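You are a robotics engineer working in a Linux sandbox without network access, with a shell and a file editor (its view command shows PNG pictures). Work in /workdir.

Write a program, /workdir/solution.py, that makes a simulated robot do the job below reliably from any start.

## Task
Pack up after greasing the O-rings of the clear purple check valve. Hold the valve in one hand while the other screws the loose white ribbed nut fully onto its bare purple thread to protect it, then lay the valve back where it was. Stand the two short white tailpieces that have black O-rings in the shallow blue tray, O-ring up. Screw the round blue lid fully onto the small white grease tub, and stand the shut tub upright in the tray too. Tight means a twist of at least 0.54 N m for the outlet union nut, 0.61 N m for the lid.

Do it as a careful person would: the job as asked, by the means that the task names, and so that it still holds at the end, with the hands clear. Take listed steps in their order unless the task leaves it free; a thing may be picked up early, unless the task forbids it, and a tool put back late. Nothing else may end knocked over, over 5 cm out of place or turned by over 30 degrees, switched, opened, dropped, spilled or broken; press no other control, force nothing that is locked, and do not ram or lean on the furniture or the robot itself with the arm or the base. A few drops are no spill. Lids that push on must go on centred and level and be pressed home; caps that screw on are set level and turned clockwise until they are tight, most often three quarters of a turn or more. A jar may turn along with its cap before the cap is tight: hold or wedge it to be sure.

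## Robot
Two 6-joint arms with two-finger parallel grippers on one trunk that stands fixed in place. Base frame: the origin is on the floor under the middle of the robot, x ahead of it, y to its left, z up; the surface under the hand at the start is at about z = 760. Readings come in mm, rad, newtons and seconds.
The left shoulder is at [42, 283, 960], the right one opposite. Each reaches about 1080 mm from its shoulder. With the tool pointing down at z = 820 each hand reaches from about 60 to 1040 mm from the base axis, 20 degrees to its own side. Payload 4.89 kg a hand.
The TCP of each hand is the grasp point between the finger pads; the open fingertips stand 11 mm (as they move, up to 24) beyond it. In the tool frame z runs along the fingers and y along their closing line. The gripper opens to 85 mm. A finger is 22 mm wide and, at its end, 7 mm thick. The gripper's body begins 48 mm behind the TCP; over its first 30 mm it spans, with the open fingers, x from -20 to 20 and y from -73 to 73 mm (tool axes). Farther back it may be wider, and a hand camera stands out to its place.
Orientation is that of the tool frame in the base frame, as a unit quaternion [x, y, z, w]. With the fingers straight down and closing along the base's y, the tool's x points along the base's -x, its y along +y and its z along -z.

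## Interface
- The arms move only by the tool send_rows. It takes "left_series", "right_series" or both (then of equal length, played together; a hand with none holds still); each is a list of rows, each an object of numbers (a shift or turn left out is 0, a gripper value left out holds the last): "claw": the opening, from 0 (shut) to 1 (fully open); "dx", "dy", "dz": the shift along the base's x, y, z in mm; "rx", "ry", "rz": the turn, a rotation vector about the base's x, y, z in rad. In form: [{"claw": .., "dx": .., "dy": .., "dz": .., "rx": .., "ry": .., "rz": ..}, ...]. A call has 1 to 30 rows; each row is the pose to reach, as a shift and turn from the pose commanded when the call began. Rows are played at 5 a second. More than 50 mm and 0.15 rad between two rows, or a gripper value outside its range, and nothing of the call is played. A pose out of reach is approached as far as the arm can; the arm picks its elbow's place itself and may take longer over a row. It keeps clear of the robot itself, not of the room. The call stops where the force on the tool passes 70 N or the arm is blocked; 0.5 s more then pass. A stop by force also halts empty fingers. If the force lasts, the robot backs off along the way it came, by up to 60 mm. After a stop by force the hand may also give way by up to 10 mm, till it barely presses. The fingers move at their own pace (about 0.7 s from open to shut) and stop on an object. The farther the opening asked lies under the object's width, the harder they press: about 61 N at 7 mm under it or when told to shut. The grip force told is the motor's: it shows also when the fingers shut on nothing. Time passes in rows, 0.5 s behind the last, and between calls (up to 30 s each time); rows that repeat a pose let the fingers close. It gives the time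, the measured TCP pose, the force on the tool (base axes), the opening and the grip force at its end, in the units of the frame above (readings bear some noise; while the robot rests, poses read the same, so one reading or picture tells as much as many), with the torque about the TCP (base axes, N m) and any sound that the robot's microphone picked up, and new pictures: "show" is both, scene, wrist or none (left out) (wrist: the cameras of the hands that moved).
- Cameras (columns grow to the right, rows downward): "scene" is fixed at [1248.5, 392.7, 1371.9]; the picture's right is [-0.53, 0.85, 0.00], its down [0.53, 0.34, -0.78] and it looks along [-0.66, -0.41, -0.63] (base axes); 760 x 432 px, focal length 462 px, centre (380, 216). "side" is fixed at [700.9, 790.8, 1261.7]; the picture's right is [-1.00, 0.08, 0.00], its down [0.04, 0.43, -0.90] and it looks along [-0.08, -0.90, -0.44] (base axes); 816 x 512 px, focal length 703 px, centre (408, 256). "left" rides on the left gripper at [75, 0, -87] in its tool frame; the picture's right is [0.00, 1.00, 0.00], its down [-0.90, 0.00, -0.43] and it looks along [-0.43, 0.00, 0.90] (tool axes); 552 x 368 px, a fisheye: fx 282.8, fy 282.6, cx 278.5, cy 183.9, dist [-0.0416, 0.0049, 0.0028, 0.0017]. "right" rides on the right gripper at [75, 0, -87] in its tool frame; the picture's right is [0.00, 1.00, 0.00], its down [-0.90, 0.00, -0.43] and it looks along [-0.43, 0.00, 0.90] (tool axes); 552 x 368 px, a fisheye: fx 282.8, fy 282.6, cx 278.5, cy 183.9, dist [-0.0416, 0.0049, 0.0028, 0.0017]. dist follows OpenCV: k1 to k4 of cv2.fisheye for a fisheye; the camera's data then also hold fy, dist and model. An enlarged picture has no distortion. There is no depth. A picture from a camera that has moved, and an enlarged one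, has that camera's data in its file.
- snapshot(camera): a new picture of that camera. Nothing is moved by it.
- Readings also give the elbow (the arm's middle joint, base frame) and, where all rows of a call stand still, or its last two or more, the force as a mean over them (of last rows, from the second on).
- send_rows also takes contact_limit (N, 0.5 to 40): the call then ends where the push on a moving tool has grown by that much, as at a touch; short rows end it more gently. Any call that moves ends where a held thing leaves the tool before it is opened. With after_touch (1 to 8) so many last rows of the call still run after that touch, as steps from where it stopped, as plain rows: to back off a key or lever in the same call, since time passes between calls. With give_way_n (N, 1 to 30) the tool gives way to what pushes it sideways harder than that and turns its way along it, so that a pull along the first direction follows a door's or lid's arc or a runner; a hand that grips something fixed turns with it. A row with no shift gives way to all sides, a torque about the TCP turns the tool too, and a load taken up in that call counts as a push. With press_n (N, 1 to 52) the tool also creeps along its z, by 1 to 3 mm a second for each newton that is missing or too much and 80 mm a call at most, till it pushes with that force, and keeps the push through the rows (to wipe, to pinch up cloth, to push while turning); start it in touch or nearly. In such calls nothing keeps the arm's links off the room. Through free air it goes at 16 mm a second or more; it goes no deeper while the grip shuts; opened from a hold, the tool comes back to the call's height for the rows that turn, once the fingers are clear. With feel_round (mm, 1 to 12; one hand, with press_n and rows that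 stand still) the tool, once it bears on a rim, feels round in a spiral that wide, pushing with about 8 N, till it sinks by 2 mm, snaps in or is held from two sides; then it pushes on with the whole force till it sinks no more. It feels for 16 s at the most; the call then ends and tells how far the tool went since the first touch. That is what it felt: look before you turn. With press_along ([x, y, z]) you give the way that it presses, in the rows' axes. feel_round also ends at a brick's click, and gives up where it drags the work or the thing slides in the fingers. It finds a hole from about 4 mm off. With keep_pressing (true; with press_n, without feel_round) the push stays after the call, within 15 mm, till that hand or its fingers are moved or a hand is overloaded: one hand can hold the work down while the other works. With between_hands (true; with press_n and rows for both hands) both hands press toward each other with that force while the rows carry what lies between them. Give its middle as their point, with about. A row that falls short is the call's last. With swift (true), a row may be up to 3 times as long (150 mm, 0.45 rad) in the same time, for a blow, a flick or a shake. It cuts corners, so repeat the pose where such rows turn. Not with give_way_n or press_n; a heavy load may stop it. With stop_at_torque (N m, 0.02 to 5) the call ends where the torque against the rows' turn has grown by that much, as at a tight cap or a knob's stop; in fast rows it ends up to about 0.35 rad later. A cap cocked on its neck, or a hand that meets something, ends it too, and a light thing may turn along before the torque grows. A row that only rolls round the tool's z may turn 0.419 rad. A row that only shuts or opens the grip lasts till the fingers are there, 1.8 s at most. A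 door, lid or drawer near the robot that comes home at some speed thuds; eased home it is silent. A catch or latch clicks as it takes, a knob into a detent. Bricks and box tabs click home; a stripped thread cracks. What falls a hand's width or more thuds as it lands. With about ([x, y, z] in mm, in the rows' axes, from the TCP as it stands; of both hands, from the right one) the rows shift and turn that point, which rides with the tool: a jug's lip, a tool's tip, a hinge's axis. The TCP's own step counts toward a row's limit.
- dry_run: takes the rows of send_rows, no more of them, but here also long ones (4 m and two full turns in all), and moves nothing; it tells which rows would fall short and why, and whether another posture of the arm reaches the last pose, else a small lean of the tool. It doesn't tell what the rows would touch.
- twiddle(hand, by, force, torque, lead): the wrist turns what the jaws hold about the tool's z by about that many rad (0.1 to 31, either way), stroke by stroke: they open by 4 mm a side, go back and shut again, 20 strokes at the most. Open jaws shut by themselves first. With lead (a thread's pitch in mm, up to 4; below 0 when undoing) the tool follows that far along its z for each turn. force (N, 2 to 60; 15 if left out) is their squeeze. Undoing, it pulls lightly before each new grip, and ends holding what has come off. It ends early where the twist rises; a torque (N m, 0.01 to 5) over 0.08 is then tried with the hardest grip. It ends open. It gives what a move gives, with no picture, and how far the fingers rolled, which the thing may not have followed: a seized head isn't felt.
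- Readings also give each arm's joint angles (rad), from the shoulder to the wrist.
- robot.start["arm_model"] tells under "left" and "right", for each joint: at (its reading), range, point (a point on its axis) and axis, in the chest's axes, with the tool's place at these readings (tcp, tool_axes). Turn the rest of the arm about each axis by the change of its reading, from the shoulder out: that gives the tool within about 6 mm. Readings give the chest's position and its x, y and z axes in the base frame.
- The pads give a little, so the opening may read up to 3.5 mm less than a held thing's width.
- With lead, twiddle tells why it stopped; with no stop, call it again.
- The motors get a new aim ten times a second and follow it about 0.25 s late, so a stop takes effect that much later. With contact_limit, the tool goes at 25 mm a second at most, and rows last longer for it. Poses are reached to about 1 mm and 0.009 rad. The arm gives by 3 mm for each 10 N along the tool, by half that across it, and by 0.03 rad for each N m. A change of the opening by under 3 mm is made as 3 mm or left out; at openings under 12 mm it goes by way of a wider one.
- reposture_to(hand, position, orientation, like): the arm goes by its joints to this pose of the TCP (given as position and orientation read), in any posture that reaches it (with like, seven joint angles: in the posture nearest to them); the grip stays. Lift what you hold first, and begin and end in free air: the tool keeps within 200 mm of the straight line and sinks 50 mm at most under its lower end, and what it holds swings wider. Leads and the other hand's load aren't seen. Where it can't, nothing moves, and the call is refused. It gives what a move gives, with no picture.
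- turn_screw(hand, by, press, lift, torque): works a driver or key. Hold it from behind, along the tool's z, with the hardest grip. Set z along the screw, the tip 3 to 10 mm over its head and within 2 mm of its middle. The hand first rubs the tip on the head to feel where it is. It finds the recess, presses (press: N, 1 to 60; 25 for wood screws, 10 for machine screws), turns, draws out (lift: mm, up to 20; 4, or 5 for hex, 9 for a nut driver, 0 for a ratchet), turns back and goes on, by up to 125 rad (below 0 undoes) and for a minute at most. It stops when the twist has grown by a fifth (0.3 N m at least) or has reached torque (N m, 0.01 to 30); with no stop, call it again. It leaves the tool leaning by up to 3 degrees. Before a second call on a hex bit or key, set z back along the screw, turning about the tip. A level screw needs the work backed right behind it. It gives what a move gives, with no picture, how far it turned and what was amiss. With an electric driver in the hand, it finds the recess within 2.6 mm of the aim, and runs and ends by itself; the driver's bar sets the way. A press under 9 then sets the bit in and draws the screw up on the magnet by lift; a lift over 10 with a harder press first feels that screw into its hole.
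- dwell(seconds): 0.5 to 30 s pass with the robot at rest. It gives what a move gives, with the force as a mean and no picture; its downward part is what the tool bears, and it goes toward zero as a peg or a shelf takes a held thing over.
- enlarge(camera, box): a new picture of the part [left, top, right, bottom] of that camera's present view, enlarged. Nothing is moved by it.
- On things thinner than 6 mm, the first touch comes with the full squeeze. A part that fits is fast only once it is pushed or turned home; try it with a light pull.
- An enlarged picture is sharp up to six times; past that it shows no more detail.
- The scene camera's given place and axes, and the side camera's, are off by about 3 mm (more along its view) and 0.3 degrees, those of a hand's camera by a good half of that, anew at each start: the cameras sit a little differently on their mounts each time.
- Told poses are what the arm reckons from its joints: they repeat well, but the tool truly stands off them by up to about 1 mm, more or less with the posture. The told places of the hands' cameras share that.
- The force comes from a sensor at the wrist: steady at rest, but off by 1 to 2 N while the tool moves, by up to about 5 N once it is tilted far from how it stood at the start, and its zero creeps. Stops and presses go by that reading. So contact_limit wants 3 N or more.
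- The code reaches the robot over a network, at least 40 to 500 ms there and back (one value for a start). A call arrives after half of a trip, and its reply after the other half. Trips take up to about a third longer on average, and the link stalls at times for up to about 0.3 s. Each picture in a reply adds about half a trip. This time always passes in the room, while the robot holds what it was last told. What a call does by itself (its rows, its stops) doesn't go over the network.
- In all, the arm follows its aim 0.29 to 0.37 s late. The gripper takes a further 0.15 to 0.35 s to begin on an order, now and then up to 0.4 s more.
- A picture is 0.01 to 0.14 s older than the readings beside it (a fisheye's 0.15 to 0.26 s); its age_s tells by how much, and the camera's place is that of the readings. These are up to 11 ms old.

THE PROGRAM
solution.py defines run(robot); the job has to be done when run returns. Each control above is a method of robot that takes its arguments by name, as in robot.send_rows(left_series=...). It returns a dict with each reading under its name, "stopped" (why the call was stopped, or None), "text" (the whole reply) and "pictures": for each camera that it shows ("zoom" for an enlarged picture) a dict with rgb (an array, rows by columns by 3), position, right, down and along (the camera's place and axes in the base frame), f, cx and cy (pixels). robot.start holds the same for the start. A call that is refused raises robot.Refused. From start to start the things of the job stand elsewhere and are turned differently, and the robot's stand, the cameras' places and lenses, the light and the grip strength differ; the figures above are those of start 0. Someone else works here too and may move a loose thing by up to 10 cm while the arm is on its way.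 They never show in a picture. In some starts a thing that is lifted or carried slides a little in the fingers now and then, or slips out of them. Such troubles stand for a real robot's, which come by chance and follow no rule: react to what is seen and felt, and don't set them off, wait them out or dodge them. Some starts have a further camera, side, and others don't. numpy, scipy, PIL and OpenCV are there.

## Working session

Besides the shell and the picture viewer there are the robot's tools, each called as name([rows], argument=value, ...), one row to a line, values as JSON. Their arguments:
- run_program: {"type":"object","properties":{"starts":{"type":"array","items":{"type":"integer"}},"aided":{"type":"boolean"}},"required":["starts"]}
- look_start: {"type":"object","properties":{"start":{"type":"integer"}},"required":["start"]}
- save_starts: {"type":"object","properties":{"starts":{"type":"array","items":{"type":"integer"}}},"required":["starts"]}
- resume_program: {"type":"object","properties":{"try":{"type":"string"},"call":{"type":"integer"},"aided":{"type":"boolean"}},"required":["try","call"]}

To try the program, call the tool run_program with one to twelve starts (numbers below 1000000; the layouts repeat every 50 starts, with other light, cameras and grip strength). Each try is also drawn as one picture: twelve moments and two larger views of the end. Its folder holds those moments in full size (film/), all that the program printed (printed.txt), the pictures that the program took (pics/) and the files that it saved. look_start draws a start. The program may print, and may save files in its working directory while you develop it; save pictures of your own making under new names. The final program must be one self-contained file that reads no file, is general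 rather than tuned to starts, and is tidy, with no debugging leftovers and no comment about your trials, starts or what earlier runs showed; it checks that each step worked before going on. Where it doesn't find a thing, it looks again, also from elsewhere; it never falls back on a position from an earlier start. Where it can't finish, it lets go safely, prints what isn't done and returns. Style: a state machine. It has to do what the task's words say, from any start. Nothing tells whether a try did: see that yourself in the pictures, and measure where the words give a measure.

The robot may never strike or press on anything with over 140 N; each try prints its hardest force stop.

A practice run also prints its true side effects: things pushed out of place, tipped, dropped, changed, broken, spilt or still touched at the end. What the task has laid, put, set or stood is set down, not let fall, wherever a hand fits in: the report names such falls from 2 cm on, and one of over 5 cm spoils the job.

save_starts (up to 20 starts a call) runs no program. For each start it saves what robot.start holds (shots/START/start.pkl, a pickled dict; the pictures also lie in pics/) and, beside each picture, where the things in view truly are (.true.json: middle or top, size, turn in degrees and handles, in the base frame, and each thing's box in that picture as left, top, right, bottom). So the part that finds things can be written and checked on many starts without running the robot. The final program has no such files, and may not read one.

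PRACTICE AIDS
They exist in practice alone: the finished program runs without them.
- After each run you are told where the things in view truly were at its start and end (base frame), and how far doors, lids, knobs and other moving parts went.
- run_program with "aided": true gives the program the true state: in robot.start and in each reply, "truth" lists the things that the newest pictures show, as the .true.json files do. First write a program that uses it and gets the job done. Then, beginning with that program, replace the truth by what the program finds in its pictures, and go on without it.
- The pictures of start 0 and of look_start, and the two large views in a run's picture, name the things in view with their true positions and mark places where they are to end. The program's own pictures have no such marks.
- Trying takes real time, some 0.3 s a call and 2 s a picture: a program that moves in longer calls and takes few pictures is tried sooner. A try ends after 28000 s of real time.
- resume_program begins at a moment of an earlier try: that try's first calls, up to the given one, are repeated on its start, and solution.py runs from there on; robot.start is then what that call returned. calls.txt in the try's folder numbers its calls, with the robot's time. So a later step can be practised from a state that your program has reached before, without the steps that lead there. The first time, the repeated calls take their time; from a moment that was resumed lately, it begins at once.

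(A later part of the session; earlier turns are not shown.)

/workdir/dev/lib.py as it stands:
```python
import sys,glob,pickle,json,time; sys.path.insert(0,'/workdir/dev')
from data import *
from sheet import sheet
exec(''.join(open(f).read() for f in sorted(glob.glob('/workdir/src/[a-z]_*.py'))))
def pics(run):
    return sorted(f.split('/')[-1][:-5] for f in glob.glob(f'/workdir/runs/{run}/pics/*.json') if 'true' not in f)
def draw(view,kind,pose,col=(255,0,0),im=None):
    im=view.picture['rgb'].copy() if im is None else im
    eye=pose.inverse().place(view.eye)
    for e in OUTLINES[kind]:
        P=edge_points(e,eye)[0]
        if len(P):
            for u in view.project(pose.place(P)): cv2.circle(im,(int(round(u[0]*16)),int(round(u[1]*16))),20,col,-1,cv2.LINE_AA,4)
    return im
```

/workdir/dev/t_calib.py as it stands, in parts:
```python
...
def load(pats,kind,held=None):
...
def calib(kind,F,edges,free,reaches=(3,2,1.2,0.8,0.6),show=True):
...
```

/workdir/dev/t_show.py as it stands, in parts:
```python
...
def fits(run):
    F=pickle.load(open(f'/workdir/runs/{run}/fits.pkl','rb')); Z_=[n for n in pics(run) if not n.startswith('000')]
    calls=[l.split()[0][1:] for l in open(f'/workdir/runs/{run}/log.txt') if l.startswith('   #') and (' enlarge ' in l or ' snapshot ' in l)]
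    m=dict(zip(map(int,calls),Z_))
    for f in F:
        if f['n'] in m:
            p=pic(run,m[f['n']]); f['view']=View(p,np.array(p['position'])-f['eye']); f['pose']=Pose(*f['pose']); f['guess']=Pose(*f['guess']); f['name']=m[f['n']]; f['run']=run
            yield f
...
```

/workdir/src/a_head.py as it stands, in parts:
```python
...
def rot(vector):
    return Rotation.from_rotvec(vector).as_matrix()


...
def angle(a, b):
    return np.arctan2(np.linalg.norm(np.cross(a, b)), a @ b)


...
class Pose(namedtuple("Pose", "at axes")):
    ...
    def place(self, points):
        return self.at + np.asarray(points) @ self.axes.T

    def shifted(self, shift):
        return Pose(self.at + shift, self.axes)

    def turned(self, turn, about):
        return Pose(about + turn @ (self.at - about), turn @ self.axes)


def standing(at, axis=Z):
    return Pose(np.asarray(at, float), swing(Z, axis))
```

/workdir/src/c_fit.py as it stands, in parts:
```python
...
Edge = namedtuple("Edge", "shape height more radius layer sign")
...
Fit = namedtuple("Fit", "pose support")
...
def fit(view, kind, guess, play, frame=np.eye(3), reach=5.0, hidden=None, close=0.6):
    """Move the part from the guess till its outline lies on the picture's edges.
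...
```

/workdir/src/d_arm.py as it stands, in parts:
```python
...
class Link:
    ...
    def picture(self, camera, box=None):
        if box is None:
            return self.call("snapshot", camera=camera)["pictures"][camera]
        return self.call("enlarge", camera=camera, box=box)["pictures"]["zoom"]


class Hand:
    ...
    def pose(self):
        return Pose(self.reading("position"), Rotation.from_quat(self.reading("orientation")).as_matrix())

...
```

View /workdir/view/a.png

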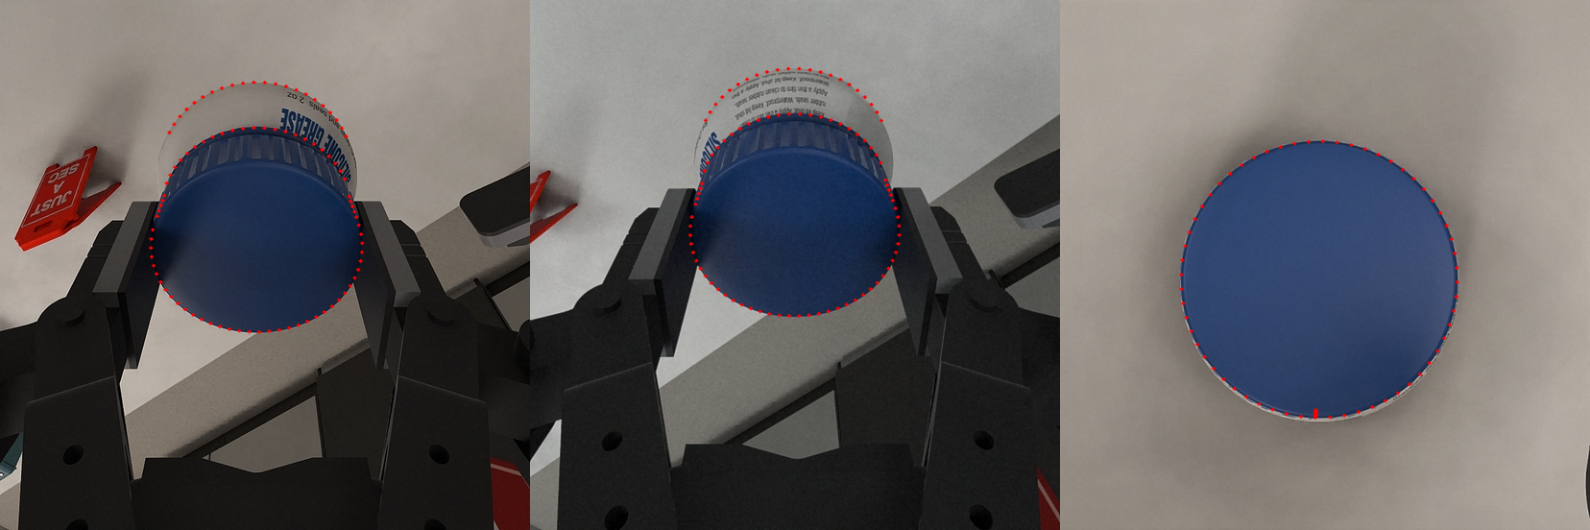

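```bash
cd /workdir/dev && cat > t_c3.py <<'EOF'
from t_show import *
import collections
for run in sorted(r.split('/')[-1] for r in glob.glob('/workdir/runs/009*')):
    D=collections.defaultdict(list)
    for f in fits(run):
        if f.get('held') or f['support']<0.6 or f['kind'] in('valve','tray'): continue
        v=f['view']; told=np.array(v.picture['position'])
        h=min(('left','right'),key=lambda h:np.linalg.norm(np.array(f['r'][h+'_position'])-told))
        D[h[0]+' '+f['kind']].append((round(f['pose'].at[2]-760+(told-v.eye)[2],1),int(np.linalg.norm(told-f['pose'].at))))
    print(run[-1],'; '.join(f"{k}: "+' '.join(f'{a}' for a,b in v) for k,v in sorted(D.items())))
EOF
python t_c3.py
```

```text
1 l tailpiece: -0.9 -0.5; r nut: 1.9 2.2
2 l tailpiece: -0.2 0.5; r nut: -3.3 -2.9
3 l lid: 0.1 -0.0 -0.5; l open tub: -1.6 -1.4; l tailpiece: -3.0 -2.7 -2.8 -2.7; l tub: -0.4 -0.9; r nut: -3.0 -2.6
4 l lid: -1.4 -1.9; l open tub: -3.1 -3.3; l tailpiece: -4.3 -4.0 -5.0 -4.6; l tub: -1.7 -2.2; r nut: -1.8 -1.8 -1.7 -1.5
5 l lid: 0.4 -0.2; l open tub: -0.8 -0.9; l tailpiece: -3.0 -3.0 -3.3 -3.0; l tub: 0.0 -0.5; r nut: 0.8 1.2
6 l lid: 1.6 1.0; l open tub: -0.3 -0.1; l tailpiece: -0.8 -0.4 -0.7 -0.3; r nut: -0.6 -0.2 0.2 0.3
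7 l lid: 4.6 3.9; l open tub: 2.3 2.6; l tailpiece: 1.6 2.2 1.4 1.5; l tub: 4.4 5.4; r nut: -0.6 -0.4
8 l lid: 2.6 2.0; l open tub: 0.3 0.4; l tailpiece: 0.8 1.3; l tub: 4.0 4.1; r nut: 1.5 1.9; r tailpiece: 0.6 0.7
```

```bash
cd /workdir && for s in 4 5 7 8; do echo "-- $s"; grep -E "SURVEY" runs/009_start$s/log.txt | tail -5 | cut -c1-140; grep -E "^ - (take|bring_near)|^== " runs/009_start$s/log.txt | tr '\n' ' ' | sed 's/ - / /g; s/== //g' | cut -c1-700; echo; done; grep -h "END" runs/009*/printed.txt
```

```text
-- 4
     SURVEY valve valve [731.9, -20.4, 790.5] [-0.88, -0.48, 0.0] TRUE [720.0, -25.0, 791.0] yaw 112.0 tilt 90
     SURVEY tailpiece tailpiece [948.0, 60.0, 760.0] [0.0, 0.0, 1.0] TRUE [955.0, 59.0, 780.0] yaw 37.0 tilt 0
     SURVEY tailpiece tailpiece [908.0, 106.0, 760.0] [0.0, 0.0, 1.0] TRUE [916.0, 104.0, 780.0] yaw 55.0 tilt 0
     SURVEY tub tub [1008.0, 104.0, 760.0] [0.0, 0.0, 1.0] TRUE [1005.0, 110.0, 785.0] yaw 135.0 tilt 0
     SURVEY tray tray [970.5, 95.0, 760.0] [0.0, 0.0, 1.0] TRUE [973.0, 89.0, 764.0] yaw -168.0 tilt None
survey  #0 take_valve  #14  bring_near ['right', 'nut'] #14  take ['right', 'nut', 0.1] #14  take ['left', 'valve'] #26 take_nut  #38  take ['right', 'nut'] #38 set_nut  #46 screw_nut  #58 lay_valve  #109 stow  #116  take ['left', 'tailpiece', 0.21] #116 stow  #130  take ['left', 'tailpiece', 0.42] #130 take_lid  #144  take ['left', 'lid'] #144 set_lid  #151 hold_tub  #167 screw_lid  #174 stow  #204  take ['left', 'tub', 0.42] #204 inspect  #218 

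-- 5
     SURVEY valve valve [701.2, -50.9, 790.5] [-0.89, -0.45, -0.0] TRUE [692.0, -55.0, 791.0] yaw 111.0 tilt 90
     SURVEY tailpiece tailpiece [920.0, 56.0, 760.0] [0.0, 0.0, 1.0] TRUE [927.0, 47.0, 780.0] yaw -99.0 tilt 0
     SURVEY tailpiece tailpiece [916.0, 110.0, 760.0] [0.0, 0.0, 1.0] TRUE [922.0, 101.0, 780.0] yaw 74.0 tilt 0
     SURVEY tub tub [994.0, 62.0, 760.0] [0.0, 0.0, 1.0] TRUE [998.0, 60.0, 785.0] yaw -126.0 tilt 0
     SURVEY tray tray [971.2, 57.6, 760.0] [0.0, 0.0, 1.0] TRUE [965.0, 58.0, 764.0] yaw 161.0 tilt None
survey  #0 take_valve  #14  take ['left', 'valve'] #14 take_nut  #24  take ['right', 'nut'] #24 set_nut  #34 screw_nut  #44 lay_valve  #96 stow  #103  take ['left', 'tailpiece', 0.68] #103 stow  #118  take ['left', 'tailpiece', 0.59] #118 take_lid  #132  take ['left', 'lid'] #132 set_lid  #139 hold_tub  #156 screw_lid  #163 stow  #191  take ['left', 'tub', 0.51] #191 inspect  #205 

-- 7
     SURVEY valve valve [665.1, -90.8, 790.5] [-0.9, -0.43, -0.0] TRUE [660.0, -96.0, 791.0] yaw 111.0 tilt 90
     SURVEY tailpiece tailpiece [866.0, 30.0, 760.0] [0.0, 0.0, 1.0] TRUE [862.0, 19.0, 780.0] yaw 85.0 tilt 0
     SURVEY tailpiece tailpiece [926.0, 28.0, 760.0] [0.0, 0.0, 1.0] TRUE [921.0, 17.0, 780.0] yaw 65.0 tilt 0
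     SURVEY tub tub [908.0, 82.0, 760.0] [0.0, 0.0, 1.0] TRUE [925.0, 87.0, 785.0] yaw -77.0 tilt 0
     SURVEY tray tray [916.4, 43.1, 760.0] [0.0, 0.0, 1.0] TRUE [912.0, 44.0, 764.0] yaw -128.0 tilt None
survey  #0 take_valve  #14  take ['left', 'valve'] #14 take_nut  #24  take ['right', 'nut'] #24 set_nut  #32 screw_nut  #44 lay_valve  #122 stow  #129  take ['left', 'tailpiece', 0.1] #129 stow  #143  take ['left', 'tailpiece', 0.31] #143 take_lid  #157  take ['left', 'lid'] #157 set_lid  #164 hold_tub  #179 screw_lid  #186 stow  #216  take ['left', 'tub', 0.21] #216 inspect  #230 

-- 8
     SURVEY valve valve [657.1, -87.2, 790.5] [-0.91, -0.42, 0.0] TRUE [652.0, -90.0, 791.0] yaw 111.0 tilt 90
     SURVEY tailpiece tailpiece [872.0, -20.0, 760.0] [0.0, 0.0, 1.0] TRUE [872.0, -15.0, 780.0] yaw 5.0 tilt 0
     SURVEY tailpiece tailpiece [922.0, 14.0, 760.0] [0.0, 0.0, 1.0] TRUE [921.0, 19.0, 780.0] yaw 5.0 tilt 0
     SURVEY tub tub [868.0, 80.0, 760.0] [0.0, 0.0, 1.0] TRUE [880.0, 78.0, 785.0] yaw 113.0 tilt 0
     SURVEY tray tray [894.7, 37.9, 760.0] [0.0, 0.0, 1.0] TRUE [895.0, 37.0, 764.0] yaw 92.0 tilt None
survey  #0 take_valve  #14  take ['left', 'valve'] #14 take_nut  #24  take ['right', 'nut'] #24 set_nut  #32 screw_nut  #42 lay_valve  #98 stow  #105  take ['left', 'tailpiece', 0.31] #105 stow  #119  take ['right', 'tailpiece', 0.1] #120 take_lid  #134  take ['left', 'lid'] #135 set_lid  #142 hold_tub  #164 screw_lid  #171 stow  #193  take ['left', 'tub', 0.0] #193 inspect  #207 

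END t 272.1 calls 116 cpu 20.3
END t 276.4 calls 113 cpu 21.7
END t 430.7 calls 223 cpu 32.9
END t 511.1 calls 231 cpu 25.7
END t 530.5 calls 218 cpu 32.7
END t 387.4 calls 186 cpu 29.9
END t 453.9 calls 243 cpu 27.4
END t 457.7 calls 220 cpu 38.6
```

```bash
cd /workdir/dev && python t_show.py 009_start3,009_start6,009_start7 "valve end" 400; grep -h "HELD valve" ../runs/009*/log.txt | sed 's/.*support//' | cut -c1-5 | tr '\n' ' '
```

```text
8
 0.81  0.82  0.81  0.83  0.47  0.78  0.77  0.78  0.80  0.82  0.81  0.69  0.82  0.84  0.80  0.78  0.84  0.83 
```

View /workdir/view/a.png

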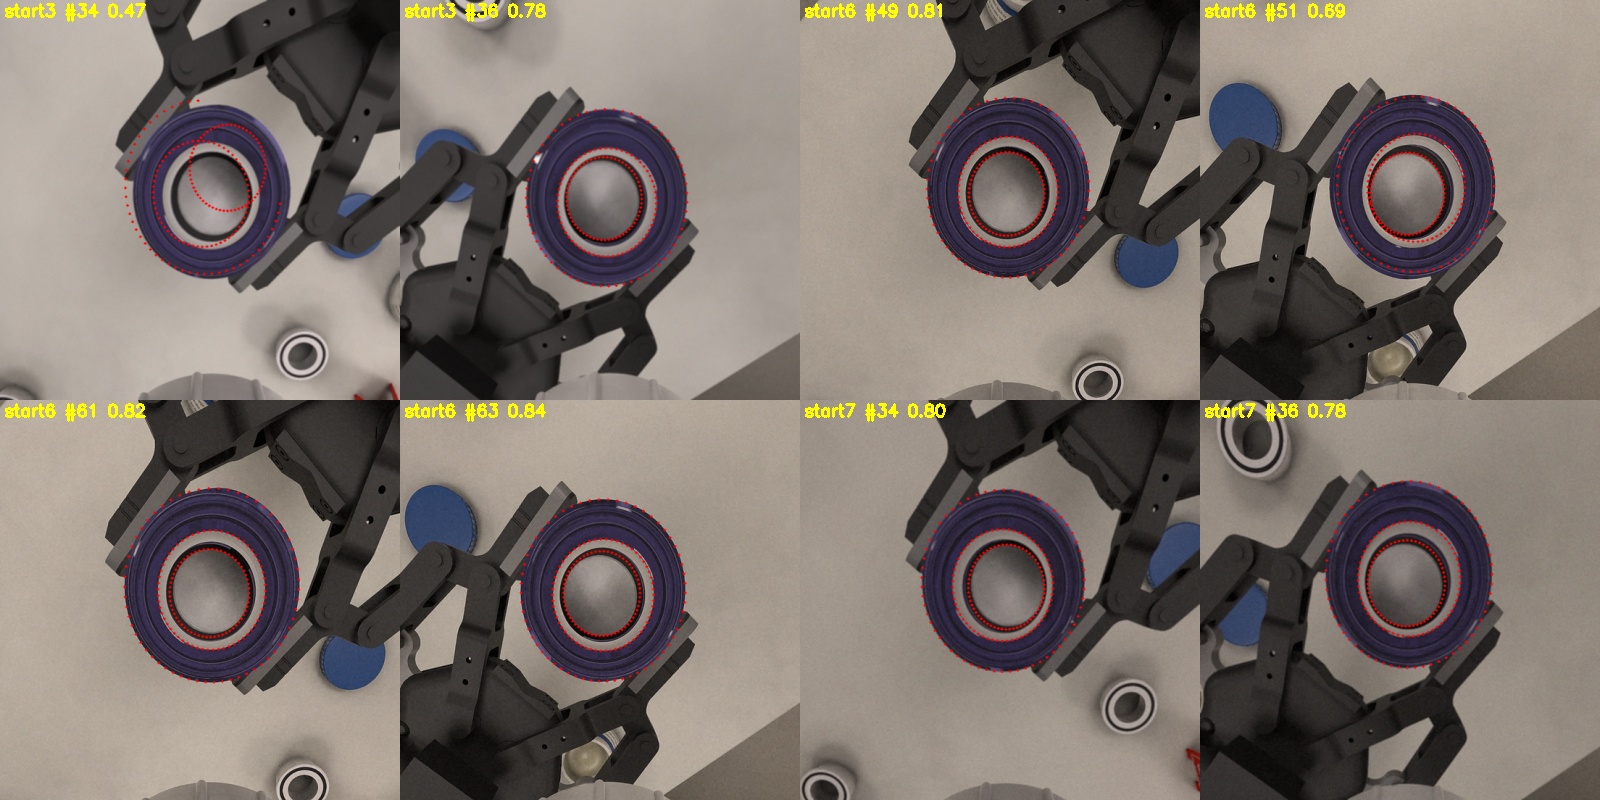

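```bash
cd /workdir
cd dev && cat > t_held.py <<'EOF'
from t_show import *
import collections
def mh(view,kind,guess,axes,spread=(5,2,6),n=150,enough=0.88):
    draws=np.random.default_rng(0).normal(size=(n,4))*np.minimum(np.arange(n)/20,1.15)[:,None]
    best,bs=Fit(guess,0.0),-9
    for k,(*slide,tip) in enumerate(draws):
        moved=guess.turned(rot(axes[:,1]*0.07*tip),guess.at).shifted(axes@(np.array(slide)*spread))
        f=fit(view,kind,moved,[3,2,3,0.008,0.06,0.008],axes,3.0)
        s=f.support-0.3*angle(f.pose.z,guess.z)
        if s>bs: best,bs=f,s
        if bs>enough or (k>=50 and bs>0.74): break
    return best,k
rng=np.random.default_rng(1)
R=collections.defaultdict(list)
for run in sorted(r.split('/')[-1] for r in glob.glob('/workdir/runs/009*'))[int(sys.argv[1])::2]:
    seen=collections.Counter()
    for f in fits(run):
        if not f.get('held'): continue
        seen[f['kind']]+=1
        if seen[f['kind']]>(1 if f['kind']=='lid' else 2): continue
        h='left' if f['kind']=='valve end' else min(('left','right'),key=lambda h:np.linalg.norm(np.array(f['r'][h+'_position'])-f['pose'].at))
        axes=Rotation.from_quat(f['r'][h+'_orientation']).as_matrix()
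        ref=max([mh(f['view'],f['kind'],g,axes,n=250,enough=1)[0] for g in (f['pose'],standing(f['guess'].at))],key=lambda x:x.support)
        for t in range(3):
            a=rng.uniform(0,6.28); g=ref.pose.turned(rot(axes[:,1]*rng.uniform(-.1,.1)),ref.pose.at).shifted(axes@[10*np.cos(a),rng.uniform(-3,3),10*np.sin(a)])
            t0=time.time(); r,k=mh(f['view'],f['kind'],g,axes,n=300); dt=time.time()-t0
            top=63 if f['kind']=='valve end' else 0
            e=np.linalg.norm(r.pose.place(top*Z)-ref.pose.place(top*Z)); R[f['kind']].append((e,np.degrees(angle(r.pose.z,ref.pose.z)),dt))
            if e>1.5: print(run,f['n'],f['kind'],'err',e.round(1),'tilt',round(R[f['kind']][-1][1],1),'sup',round(r.support,2),'ref',round(ref.support,2),k)
for k,v in R.items(): v=np.array(v); print(k,len(v),'med',np.median(v,0).round(2),'max',v.max(0).round(2))
EOF
(python t_held.py 0 > /tmp/h0 2>&1 & python t_held.py 1 > /tmp/h1 2>&1; wait); cat /tmp/h0 /tmp/h1
```

```text
valve end 24 med [0.12 0.04 0.64] max [0.2  1.52 1.14]
held nut 24 med [0.04 0.05 0.37] max [0.16 0.19 0.99]
lid 9 med [0.06 0.09 0.17] max [0.47 0.81 0.52]
009_start4 48 valve end err 9.1 tilt 2.0 sup 0.77 ref 0.77 50
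valve end 24 med [0.13 1.41 0.64] max [9.15 1.97 1.03]
held nut 24 med [0.06 0.05 0.59] max [0.31 0.6  0.84]
lid 9 med [0.18 0.26 0.18] max [0.33 0.56 0.54]
```

```bash
cd /workdir/dev && cat > t_c4.py <<'EOF'
from t_calib import *
F=[f for f in load(['009*'],'valve end',True) if f['support']>0.75]
for f in F: f['true']=f['pose']
print(len(F))
E=[Edge("rim", 60.5, 1, 26.42, "light", 1), Edge("face", 63.0, 1, 16.05, "light", -1), Edge("face", -15.0, 1, 18.1, "light", -1),Edge("rim", 60.5, 1, 26.42, "blue", -1),Edge("face", 63.0, 1, 16.05, "blue", 1),Edge("face",63.0,1,12.3,"light",1)]
e,off=calib('valve end',F,E,['','','','r','r','hr'],reaches=(1.5,1.2,0.8,0.6))
EOF
python t_c4.py
```

```text
14
('rim', 60.5, 1, 26.42, 'light', 1) n 773 in.3 0.92 mad 0.081
('face', 63.0, 1, 16.05, 'light', -1) n 839 in.3 0.96 mad 0.082
('face', -15.0, 1, 18.1, 'light', -1) n 542 in.3 0.79 mad 0.097
('rim', 60.5, 1, 26.35, 'blue', -1) n 838 in.3 0.92 mad 0.104
('face', 63.0, 1, 16.23, 'blue', 1) n 749 in.3 0.98 mad 0.078
('face', 35.86, 1, 15.71, 'light', 1) n 836 in.3 0.98 mad 0.052
offset mean [-0.01  0.01 -0.06] sd [0.01 0.01 0.11]
```

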